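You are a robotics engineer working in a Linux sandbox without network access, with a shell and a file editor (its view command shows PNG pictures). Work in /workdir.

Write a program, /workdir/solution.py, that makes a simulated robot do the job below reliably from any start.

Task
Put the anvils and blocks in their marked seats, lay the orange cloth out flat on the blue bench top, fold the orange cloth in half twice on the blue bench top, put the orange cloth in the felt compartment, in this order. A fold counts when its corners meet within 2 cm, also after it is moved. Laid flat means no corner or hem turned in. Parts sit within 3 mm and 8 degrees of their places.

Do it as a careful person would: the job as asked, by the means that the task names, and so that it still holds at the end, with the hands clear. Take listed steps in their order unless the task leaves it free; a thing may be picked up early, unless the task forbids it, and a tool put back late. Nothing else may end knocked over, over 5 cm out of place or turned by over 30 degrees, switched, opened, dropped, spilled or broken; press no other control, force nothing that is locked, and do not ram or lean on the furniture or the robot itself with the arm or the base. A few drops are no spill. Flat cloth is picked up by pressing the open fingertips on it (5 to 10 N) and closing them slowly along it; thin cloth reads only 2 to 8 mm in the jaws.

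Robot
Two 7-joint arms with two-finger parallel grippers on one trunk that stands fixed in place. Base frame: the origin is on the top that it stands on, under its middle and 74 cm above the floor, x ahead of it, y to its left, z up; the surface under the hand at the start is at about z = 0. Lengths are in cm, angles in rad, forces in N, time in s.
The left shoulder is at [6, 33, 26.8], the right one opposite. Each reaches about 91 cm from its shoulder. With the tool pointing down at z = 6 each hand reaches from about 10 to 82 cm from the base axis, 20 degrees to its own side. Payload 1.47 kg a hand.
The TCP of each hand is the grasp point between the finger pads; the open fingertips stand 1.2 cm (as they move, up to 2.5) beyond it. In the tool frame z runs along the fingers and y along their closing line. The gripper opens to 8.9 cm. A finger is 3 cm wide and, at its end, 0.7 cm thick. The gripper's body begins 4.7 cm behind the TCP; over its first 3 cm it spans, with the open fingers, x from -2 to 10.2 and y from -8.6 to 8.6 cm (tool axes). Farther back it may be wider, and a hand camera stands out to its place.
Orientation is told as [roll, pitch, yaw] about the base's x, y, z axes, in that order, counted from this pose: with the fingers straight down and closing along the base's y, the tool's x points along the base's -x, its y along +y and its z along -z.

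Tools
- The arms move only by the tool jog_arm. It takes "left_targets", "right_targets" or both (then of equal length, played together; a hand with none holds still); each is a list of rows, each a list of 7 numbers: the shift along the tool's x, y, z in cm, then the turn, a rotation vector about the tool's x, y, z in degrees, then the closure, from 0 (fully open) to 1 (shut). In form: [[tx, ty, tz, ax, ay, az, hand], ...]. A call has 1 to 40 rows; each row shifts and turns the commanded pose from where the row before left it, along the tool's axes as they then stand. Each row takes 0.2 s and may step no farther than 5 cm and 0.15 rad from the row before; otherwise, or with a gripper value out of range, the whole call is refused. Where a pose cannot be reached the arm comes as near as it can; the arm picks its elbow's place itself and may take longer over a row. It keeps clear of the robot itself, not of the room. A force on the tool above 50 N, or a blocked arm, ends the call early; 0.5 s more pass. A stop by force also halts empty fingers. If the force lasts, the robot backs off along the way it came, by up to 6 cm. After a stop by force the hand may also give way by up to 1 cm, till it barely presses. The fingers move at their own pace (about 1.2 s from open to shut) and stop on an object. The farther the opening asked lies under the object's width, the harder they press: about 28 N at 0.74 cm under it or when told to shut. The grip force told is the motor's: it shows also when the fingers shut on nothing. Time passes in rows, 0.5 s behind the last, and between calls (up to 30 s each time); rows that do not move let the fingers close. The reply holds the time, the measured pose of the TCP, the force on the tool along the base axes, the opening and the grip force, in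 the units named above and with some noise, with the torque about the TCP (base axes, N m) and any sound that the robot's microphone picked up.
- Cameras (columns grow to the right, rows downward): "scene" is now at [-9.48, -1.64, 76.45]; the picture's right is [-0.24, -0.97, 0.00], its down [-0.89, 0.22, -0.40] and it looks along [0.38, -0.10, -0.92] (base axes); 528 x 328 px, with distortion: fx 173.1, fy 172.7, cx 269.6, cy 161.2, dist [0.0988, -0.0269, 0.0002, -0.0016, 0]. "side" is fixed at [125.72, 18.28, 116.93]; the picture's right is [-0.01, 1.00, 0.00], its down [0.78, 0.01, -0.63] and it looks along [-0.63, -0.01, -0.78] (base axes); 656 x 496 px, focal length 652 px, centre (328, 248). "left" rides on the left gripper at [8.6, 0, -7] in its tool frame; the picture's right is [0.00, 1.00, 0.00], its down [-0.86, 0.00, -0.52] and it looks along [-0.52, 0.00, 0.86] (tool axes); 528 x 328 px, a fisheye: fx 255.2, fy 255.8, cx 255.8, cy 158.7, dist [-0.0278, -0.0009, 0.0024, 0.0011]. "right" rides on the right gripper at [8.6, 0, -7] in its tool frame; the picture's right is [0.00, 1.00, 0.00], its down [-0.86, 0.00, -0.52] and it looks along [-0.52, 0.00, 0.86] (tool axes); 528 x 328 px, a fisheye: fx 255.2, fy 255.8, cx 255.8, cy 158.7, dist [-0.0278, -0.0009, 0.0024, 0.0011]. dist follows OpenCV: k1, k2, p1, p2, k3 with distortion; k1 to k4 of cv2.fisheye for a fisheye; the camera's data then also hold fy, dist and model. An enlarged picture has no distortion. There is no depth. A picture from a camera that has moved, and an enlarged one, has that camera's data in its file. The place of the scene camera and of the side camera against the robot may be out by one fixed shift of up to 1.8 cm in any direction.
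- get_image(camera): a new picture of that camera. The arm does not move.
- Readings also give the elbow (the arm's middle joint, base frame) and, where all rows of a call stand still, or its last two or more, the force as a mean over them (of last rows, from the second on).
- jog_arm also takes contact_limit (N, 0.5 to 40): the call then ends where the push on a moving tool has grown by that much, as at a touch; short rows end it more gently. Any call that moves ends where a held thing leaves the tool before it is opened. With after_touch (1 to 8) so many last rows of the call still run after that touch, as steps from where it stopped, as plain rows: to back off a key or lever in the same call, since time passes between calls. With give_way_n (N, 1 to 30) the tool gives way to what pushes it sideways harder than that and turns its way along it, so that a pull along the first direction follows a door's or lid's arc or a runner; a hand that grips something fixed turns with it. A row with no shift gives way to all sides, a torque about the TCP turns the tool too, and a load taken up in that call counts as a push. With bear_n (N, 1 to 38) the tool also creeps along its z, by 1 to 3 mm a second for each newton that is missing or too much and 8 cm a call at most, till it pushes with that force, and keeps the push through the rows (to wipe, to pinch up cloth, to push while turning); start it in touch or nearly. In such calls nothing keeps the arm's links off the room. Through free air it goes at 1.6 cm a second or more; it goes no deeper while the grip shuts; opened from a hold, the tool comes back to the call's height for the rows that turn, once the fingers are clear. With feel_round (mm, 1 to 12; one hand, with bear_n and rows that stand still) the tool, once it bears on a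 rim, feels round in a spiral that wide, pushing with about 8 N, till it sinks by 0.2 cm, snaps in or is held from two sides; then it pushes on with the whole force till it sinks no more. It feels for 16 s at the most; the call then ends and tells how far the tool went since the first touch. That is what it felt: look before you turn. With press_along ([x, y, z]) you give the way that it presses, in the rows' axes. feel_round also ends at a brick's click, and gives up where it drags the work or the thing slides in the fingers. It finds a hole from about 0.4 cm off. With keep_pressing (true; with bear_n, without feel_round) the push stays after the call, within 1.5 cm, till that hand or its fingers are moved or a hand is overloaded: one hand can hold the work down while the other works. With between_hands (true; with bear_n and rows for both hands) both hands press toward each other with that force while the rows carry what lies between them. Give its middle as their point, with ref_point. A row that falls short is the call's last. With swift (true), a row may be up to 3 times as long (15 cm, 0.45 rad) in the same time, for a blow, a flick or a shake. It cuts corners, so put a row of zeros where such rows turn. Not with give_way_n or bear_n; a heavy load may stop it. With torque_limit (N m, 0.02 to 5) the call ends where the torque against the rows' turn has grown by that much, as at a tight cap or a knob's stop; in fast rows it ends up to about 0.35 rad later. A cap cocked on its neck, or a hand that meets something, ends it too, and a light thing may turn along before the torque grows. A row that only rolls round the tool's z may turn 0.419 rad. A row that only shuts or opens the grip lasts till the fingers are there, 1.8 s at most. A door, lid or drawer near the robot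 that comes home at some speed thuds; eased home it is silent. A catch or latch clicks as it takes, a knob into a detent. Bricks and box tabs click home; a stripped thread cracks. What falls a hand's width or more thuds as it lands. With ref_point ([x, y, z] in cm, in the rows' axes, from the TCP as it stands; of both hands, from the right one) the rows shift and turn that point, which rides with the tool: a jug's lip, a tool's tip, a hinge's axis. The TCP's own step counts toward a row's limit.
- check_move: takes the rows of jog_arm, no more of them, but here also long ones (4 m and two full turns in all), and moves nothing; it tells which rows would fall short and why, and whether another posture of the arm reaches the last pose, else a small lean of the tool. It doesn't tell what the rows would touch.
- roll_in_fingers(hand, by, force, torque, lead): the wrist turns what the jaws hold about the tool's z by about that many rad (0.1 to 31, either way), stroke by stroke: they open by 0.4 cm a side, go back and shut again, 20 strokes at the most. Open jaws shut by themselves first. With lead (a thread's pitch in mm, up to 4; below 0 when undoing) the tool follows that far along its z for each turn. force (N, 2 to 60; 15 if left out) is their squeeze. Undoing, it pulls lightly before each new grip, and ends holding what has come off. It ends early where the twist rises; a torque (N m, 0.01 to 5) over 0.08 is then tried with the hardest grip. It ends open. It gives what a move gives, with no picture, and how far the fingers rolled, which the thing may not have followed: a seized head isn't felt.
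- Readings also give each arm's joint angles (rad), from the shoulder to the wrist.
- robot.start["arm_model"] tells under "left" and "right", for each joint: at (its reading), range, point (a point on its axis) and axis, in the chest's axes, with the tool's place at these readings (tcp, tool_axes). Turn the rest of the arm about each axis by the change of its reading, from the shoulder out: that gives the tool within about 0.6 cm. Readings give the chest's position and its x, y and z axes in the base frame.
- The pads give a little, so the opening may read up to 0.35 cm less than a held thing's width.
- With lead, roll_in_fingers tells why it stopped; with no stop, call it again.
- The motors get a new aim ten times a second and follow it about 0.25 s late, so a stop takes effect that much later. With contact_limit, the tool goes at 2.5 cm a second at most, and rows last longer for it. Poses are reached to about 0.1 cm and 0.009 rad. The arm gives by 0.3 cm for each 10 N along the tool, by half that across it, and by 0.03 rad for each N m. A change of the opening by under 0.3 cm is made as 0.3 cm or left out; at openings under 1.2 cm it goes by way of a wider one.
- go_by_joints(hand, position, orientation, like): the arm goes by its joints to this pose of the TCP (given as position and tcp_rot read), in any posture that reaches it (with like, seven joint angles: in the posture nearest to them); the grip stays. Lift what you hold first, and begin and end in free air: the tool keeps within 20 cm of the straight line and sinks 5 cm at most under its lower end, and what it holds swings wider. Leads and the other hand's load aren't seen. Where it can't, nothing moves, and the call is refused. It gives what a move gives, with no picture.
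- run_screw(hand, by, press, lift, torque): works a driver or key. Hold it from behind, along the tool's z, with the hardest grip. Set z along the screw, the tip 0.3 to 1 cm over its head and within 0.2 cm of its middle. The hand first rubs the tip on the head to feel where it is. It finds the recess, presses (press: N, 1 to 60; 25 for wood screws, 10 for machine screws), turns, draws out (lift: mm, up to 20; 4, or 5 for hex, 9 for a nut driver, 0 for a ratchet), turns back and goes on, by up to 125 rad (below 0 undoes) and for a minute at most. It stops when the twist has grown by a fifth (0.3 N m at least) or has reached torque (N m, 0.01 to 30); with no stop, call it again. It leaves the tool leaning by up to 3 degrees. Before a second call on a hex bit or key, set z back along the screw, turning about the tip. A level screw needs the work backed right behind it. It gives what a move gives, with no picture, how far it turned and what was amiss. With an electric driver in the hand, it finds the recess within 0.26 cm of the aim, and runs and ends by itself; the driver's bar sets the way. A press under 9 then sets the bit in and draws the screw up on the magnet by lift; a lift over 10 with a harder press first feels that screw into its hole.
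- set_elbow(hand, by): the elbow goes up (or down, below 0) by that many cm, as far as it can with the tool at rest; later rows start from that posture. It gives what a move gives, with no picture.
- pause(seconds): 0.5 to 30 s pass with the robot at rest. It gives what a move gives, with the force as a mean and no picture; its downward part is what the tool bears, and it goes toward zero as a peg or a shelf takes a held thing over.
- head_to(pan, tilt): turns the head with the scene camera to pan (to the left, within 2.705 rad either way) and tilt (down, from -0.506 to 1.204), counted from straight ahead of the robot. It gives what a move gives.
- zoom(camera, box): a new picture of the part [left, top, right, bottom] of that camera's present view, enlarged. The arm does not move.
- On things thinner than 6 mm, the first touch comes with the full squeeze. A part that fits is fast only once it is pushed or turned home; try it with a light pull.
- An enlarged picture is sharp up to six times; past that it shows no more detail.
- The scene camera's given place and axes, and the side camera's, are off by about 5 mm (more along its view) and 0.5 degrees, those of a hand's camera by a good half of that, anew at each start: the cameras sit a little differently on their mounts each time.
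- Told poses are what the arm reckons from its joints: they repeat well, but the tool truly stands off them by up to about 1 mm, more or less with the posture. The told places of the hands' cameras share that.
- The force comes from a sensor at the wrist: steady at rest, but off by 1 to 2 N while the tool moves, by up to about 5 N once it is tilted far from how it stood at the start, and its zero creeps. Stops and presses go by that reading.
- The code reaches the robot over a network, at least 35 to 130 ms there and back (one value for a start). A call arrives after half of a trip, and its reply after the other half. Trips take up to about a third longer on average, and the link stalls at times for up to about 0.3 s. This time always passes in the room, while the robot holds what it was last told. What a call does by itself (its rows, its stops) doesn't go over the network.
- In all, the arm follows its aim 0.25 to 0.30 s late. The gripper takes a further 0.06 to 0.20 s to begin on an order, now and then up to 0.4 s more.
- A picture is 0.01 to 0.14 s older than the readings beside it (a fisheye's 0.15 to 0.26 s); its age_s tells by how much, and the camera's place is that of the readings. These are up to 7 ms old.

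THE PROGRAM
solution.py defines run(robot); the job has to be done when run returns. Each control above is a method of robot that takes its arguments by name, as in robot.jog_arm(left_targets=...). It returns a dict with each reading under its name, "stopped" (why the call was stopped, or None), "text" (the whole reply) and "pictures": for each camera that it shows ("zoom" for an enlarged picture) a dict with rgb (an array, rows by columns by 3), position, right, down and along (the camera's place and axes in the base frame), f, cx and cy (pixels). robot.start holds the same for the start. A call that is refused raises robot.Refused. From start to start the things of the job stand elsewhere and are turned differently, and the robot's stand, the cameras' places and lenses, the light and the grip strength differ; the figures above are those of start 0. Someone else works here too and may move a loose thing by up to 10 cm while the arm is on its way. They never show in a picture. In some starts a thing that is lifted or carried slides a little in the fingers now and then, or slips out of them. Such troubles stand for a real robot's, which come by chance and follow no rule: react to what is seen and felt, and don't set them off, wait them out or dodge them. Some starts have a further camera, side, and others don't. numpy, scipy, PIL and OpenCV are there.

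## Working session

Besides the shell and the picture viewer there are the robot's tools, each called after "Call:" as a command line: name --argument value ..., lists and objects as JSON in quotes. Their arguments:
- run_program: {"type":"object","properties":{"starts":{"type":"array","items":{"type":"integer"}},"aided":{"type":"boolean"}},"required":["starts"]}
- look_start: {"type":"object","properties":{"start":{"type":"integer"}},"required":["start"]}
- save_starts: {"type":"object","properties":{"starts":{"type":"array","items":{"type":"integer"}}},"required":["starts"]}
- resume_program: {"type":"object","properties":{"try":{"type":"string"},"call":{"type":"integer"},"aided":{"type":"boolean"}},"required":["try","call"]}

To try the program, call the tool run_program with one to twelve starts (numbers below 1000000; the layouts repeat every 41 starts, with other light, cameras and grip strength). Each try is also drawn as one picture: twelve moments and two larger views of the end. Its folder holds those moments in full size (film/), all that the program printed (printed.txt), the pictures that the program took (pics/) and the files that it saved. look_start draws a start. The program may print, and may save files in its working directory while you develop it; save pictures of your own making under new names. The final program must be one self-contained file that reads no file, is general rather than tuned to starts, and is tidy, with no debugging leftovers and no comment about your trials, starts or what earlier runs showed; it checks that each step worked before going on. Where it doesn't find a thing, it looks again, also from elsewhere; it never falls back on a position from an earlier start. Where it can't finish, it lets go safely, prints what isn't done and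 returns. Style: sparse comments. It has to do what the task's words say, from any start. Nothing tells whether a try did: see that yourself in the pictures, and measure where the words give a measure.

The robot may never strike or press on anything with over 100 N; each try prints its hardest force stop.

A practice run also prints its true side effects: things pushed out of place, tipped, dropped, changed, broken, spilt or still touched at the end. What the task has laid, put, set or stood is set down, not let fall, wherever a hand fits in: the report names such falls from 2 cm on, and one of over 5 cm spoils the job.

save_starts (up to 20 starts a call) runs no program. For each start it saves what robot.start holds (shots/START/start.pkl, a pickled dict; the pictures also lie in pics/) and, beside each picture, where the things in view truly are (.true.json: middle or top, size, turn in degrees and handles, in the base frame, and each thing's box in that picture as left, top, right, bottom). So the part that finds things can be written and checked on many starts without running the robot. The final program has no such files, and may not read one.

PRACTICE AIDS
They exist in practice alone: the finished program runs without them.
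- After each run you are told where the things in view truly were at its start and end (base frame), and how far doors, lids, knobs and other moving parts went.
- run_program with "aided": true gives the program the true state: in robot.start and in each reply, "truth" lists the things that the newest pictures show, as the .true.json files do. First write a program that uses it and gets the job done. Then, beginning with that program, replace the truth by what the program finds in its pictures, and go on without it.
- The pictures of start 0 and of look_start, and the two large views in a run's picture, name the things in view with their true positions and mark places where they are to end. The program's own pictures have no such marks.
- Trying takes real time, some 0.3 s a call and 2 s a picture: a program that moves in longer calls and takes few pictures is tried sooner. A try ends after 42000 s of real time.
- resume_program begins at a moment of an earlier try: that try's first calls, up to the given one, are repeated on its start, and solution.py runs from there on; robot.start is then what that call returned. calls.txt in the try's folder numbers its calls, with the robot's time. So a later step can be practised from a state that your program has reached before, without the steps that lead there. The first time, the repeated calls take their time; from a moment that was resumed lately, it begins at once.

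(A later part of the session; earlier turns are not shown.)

View /workdir/pics/m.png

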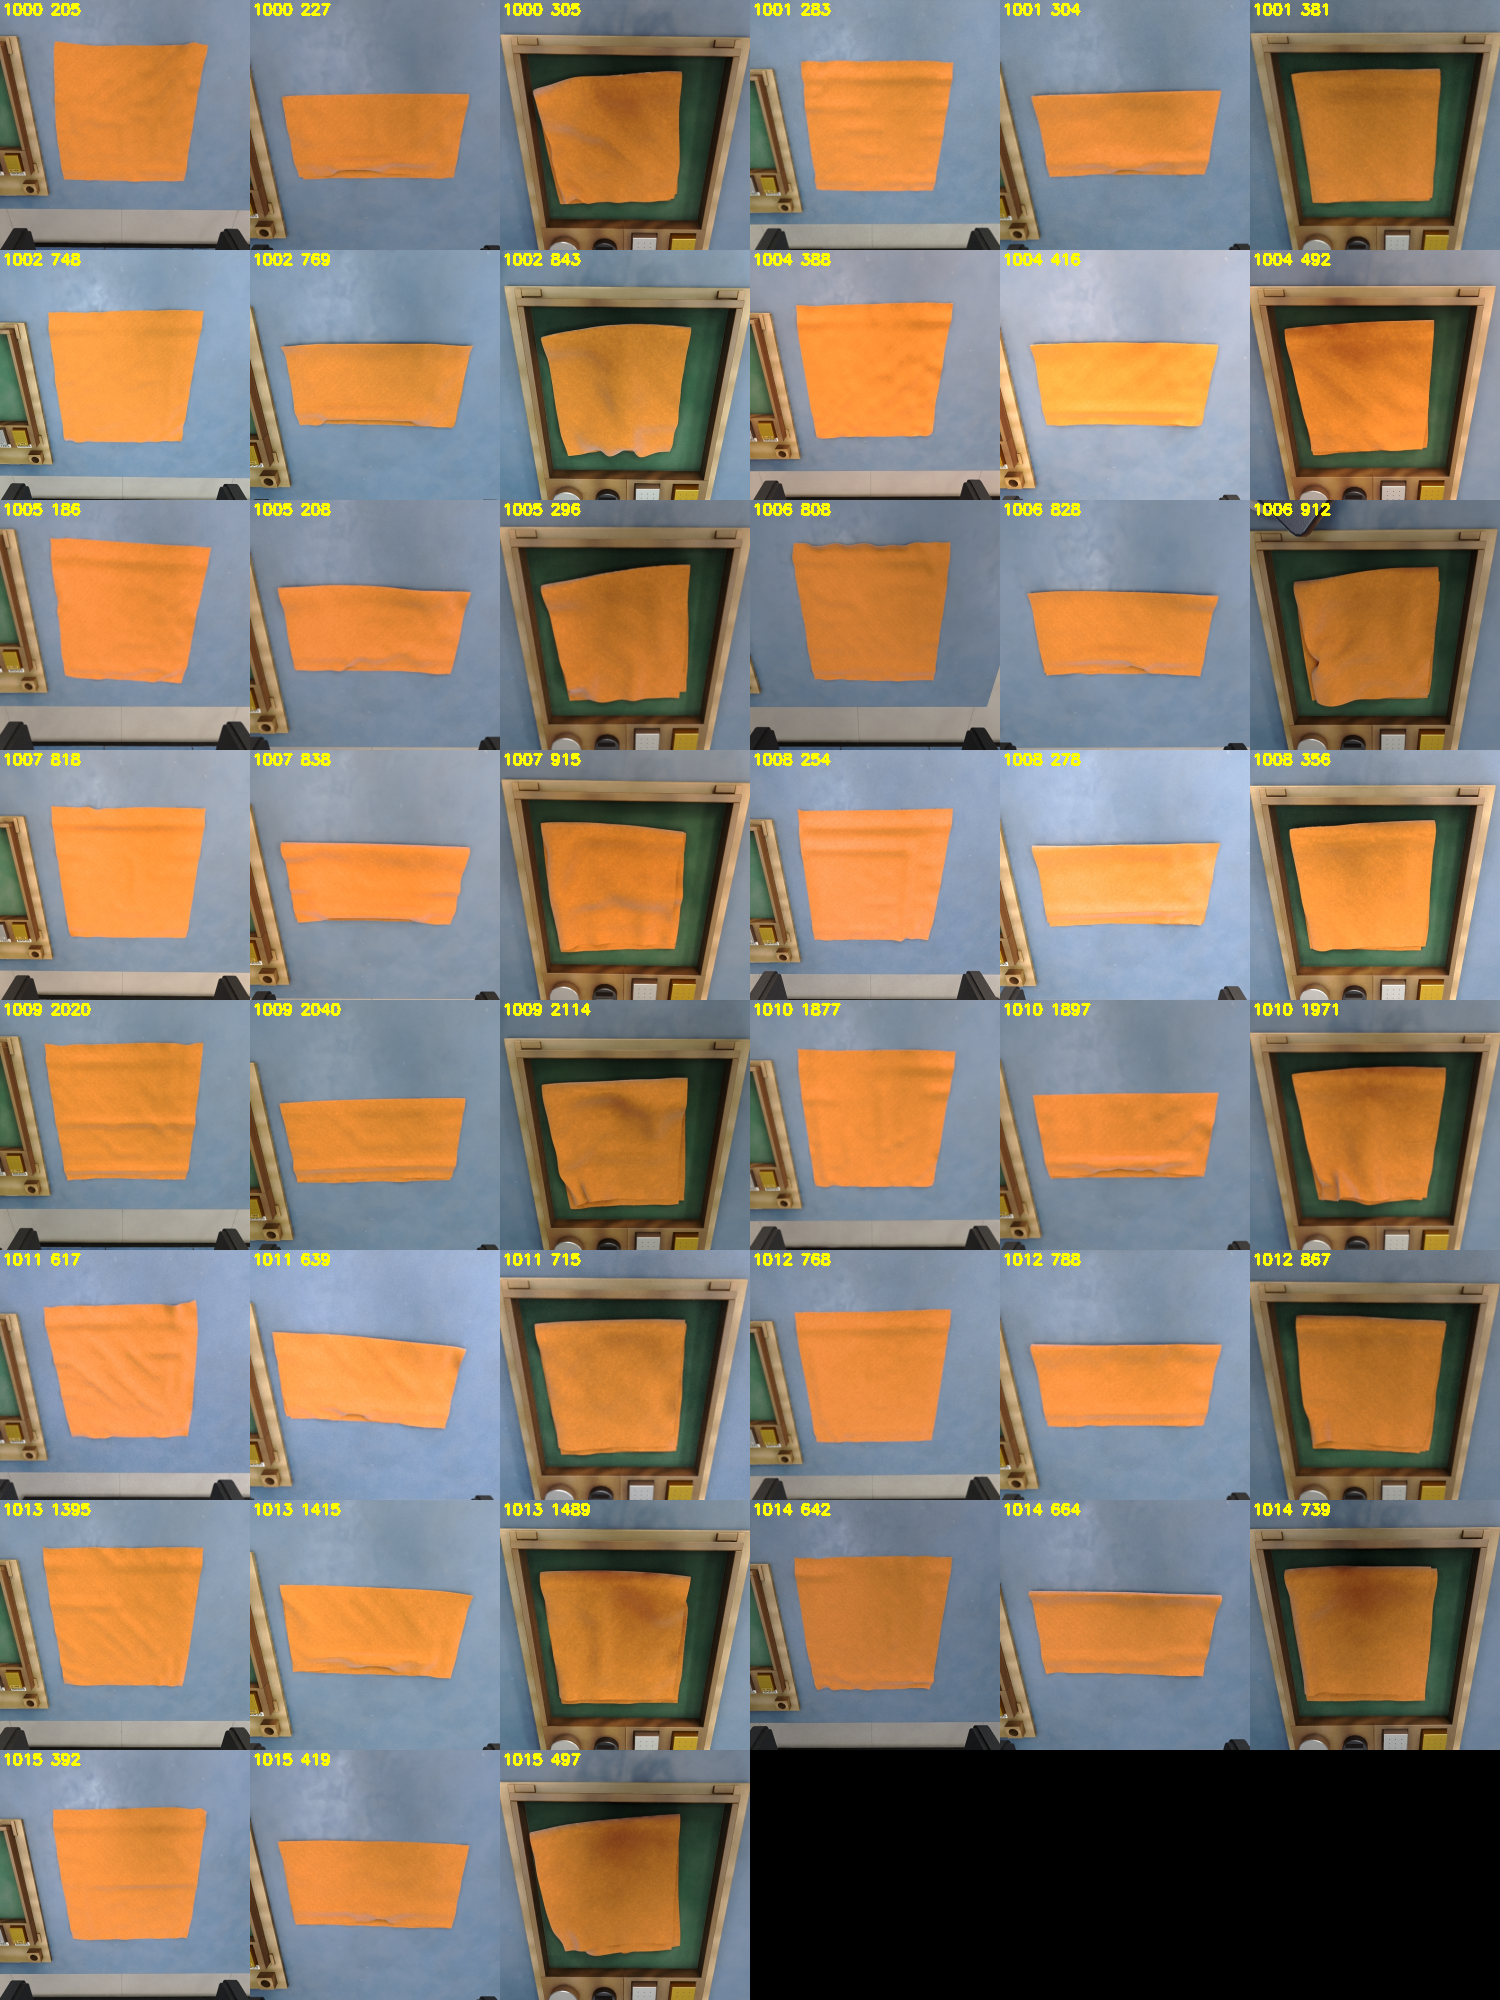

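View /workdir/runs/066_start1012/film.png

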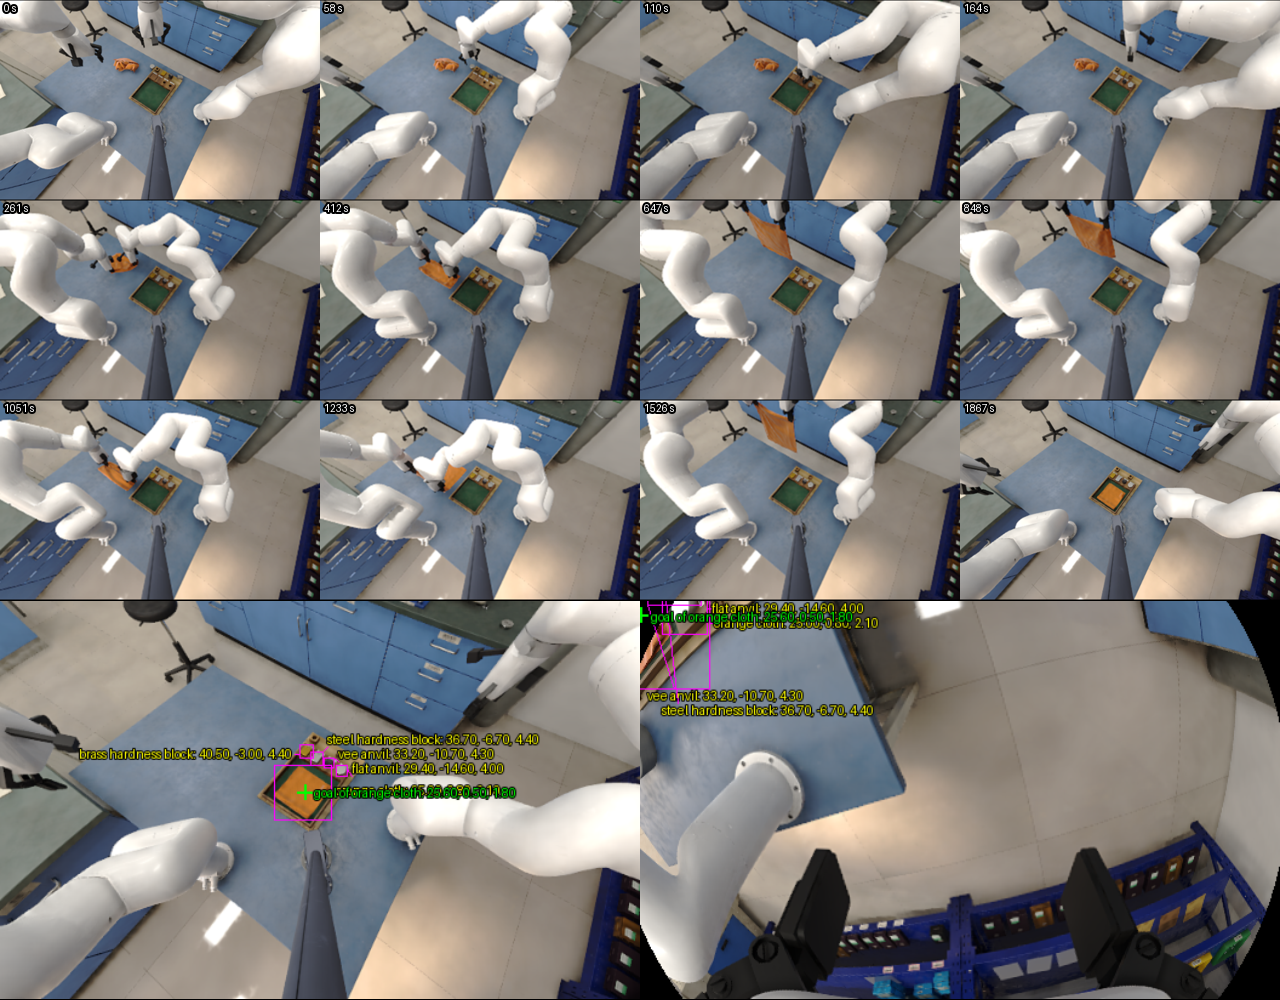

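```bash
cd /workdir; cmp solution.py runs/066_start1015/solution.py && echo "identical to the file that ran"; grep -nE "^(import|from) " solution.py; echo "file access / leftovers:"; grep -nE "open\(|imread|imwrite|pickle|np\.load|np\.save|debug|truth" solution.py; echo "comments:"; grep -n "#" solution.py; echo "slips:"; grep -H "did not stay" runs/064_start*/printed.txt runs/066_start*/printed.txt
```

```text
identical to the file that ran
5:from itertools import combinations, product
7:import cv2
8:import numpy as np
9:from scipy import ndimage
10:from scipy.optimize import least_squares
11:from scipy.spatial.transform import Rotation
file access / leftovers:
comments:
437:# The case's frame: origin on the bench under its middle, x along the labels as they read, y toward the felt.
1875:# The lower pad lifts a drooping hem along its arc, or it would fold it under: way outward, height and opening.
slips:
runs/064_start1009/printed.txt:the cloth did not stay in the fingers; trying again
runs/064_start1010/printed.txt:the vee anvil did not stay in the fingers; trying again
runs/066_start1013/printed.txt:the brass block did not stay in the fingers; trying again
runs/066_start1013/printed.txt:the brass block did not stay in the fingers; trying again
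```

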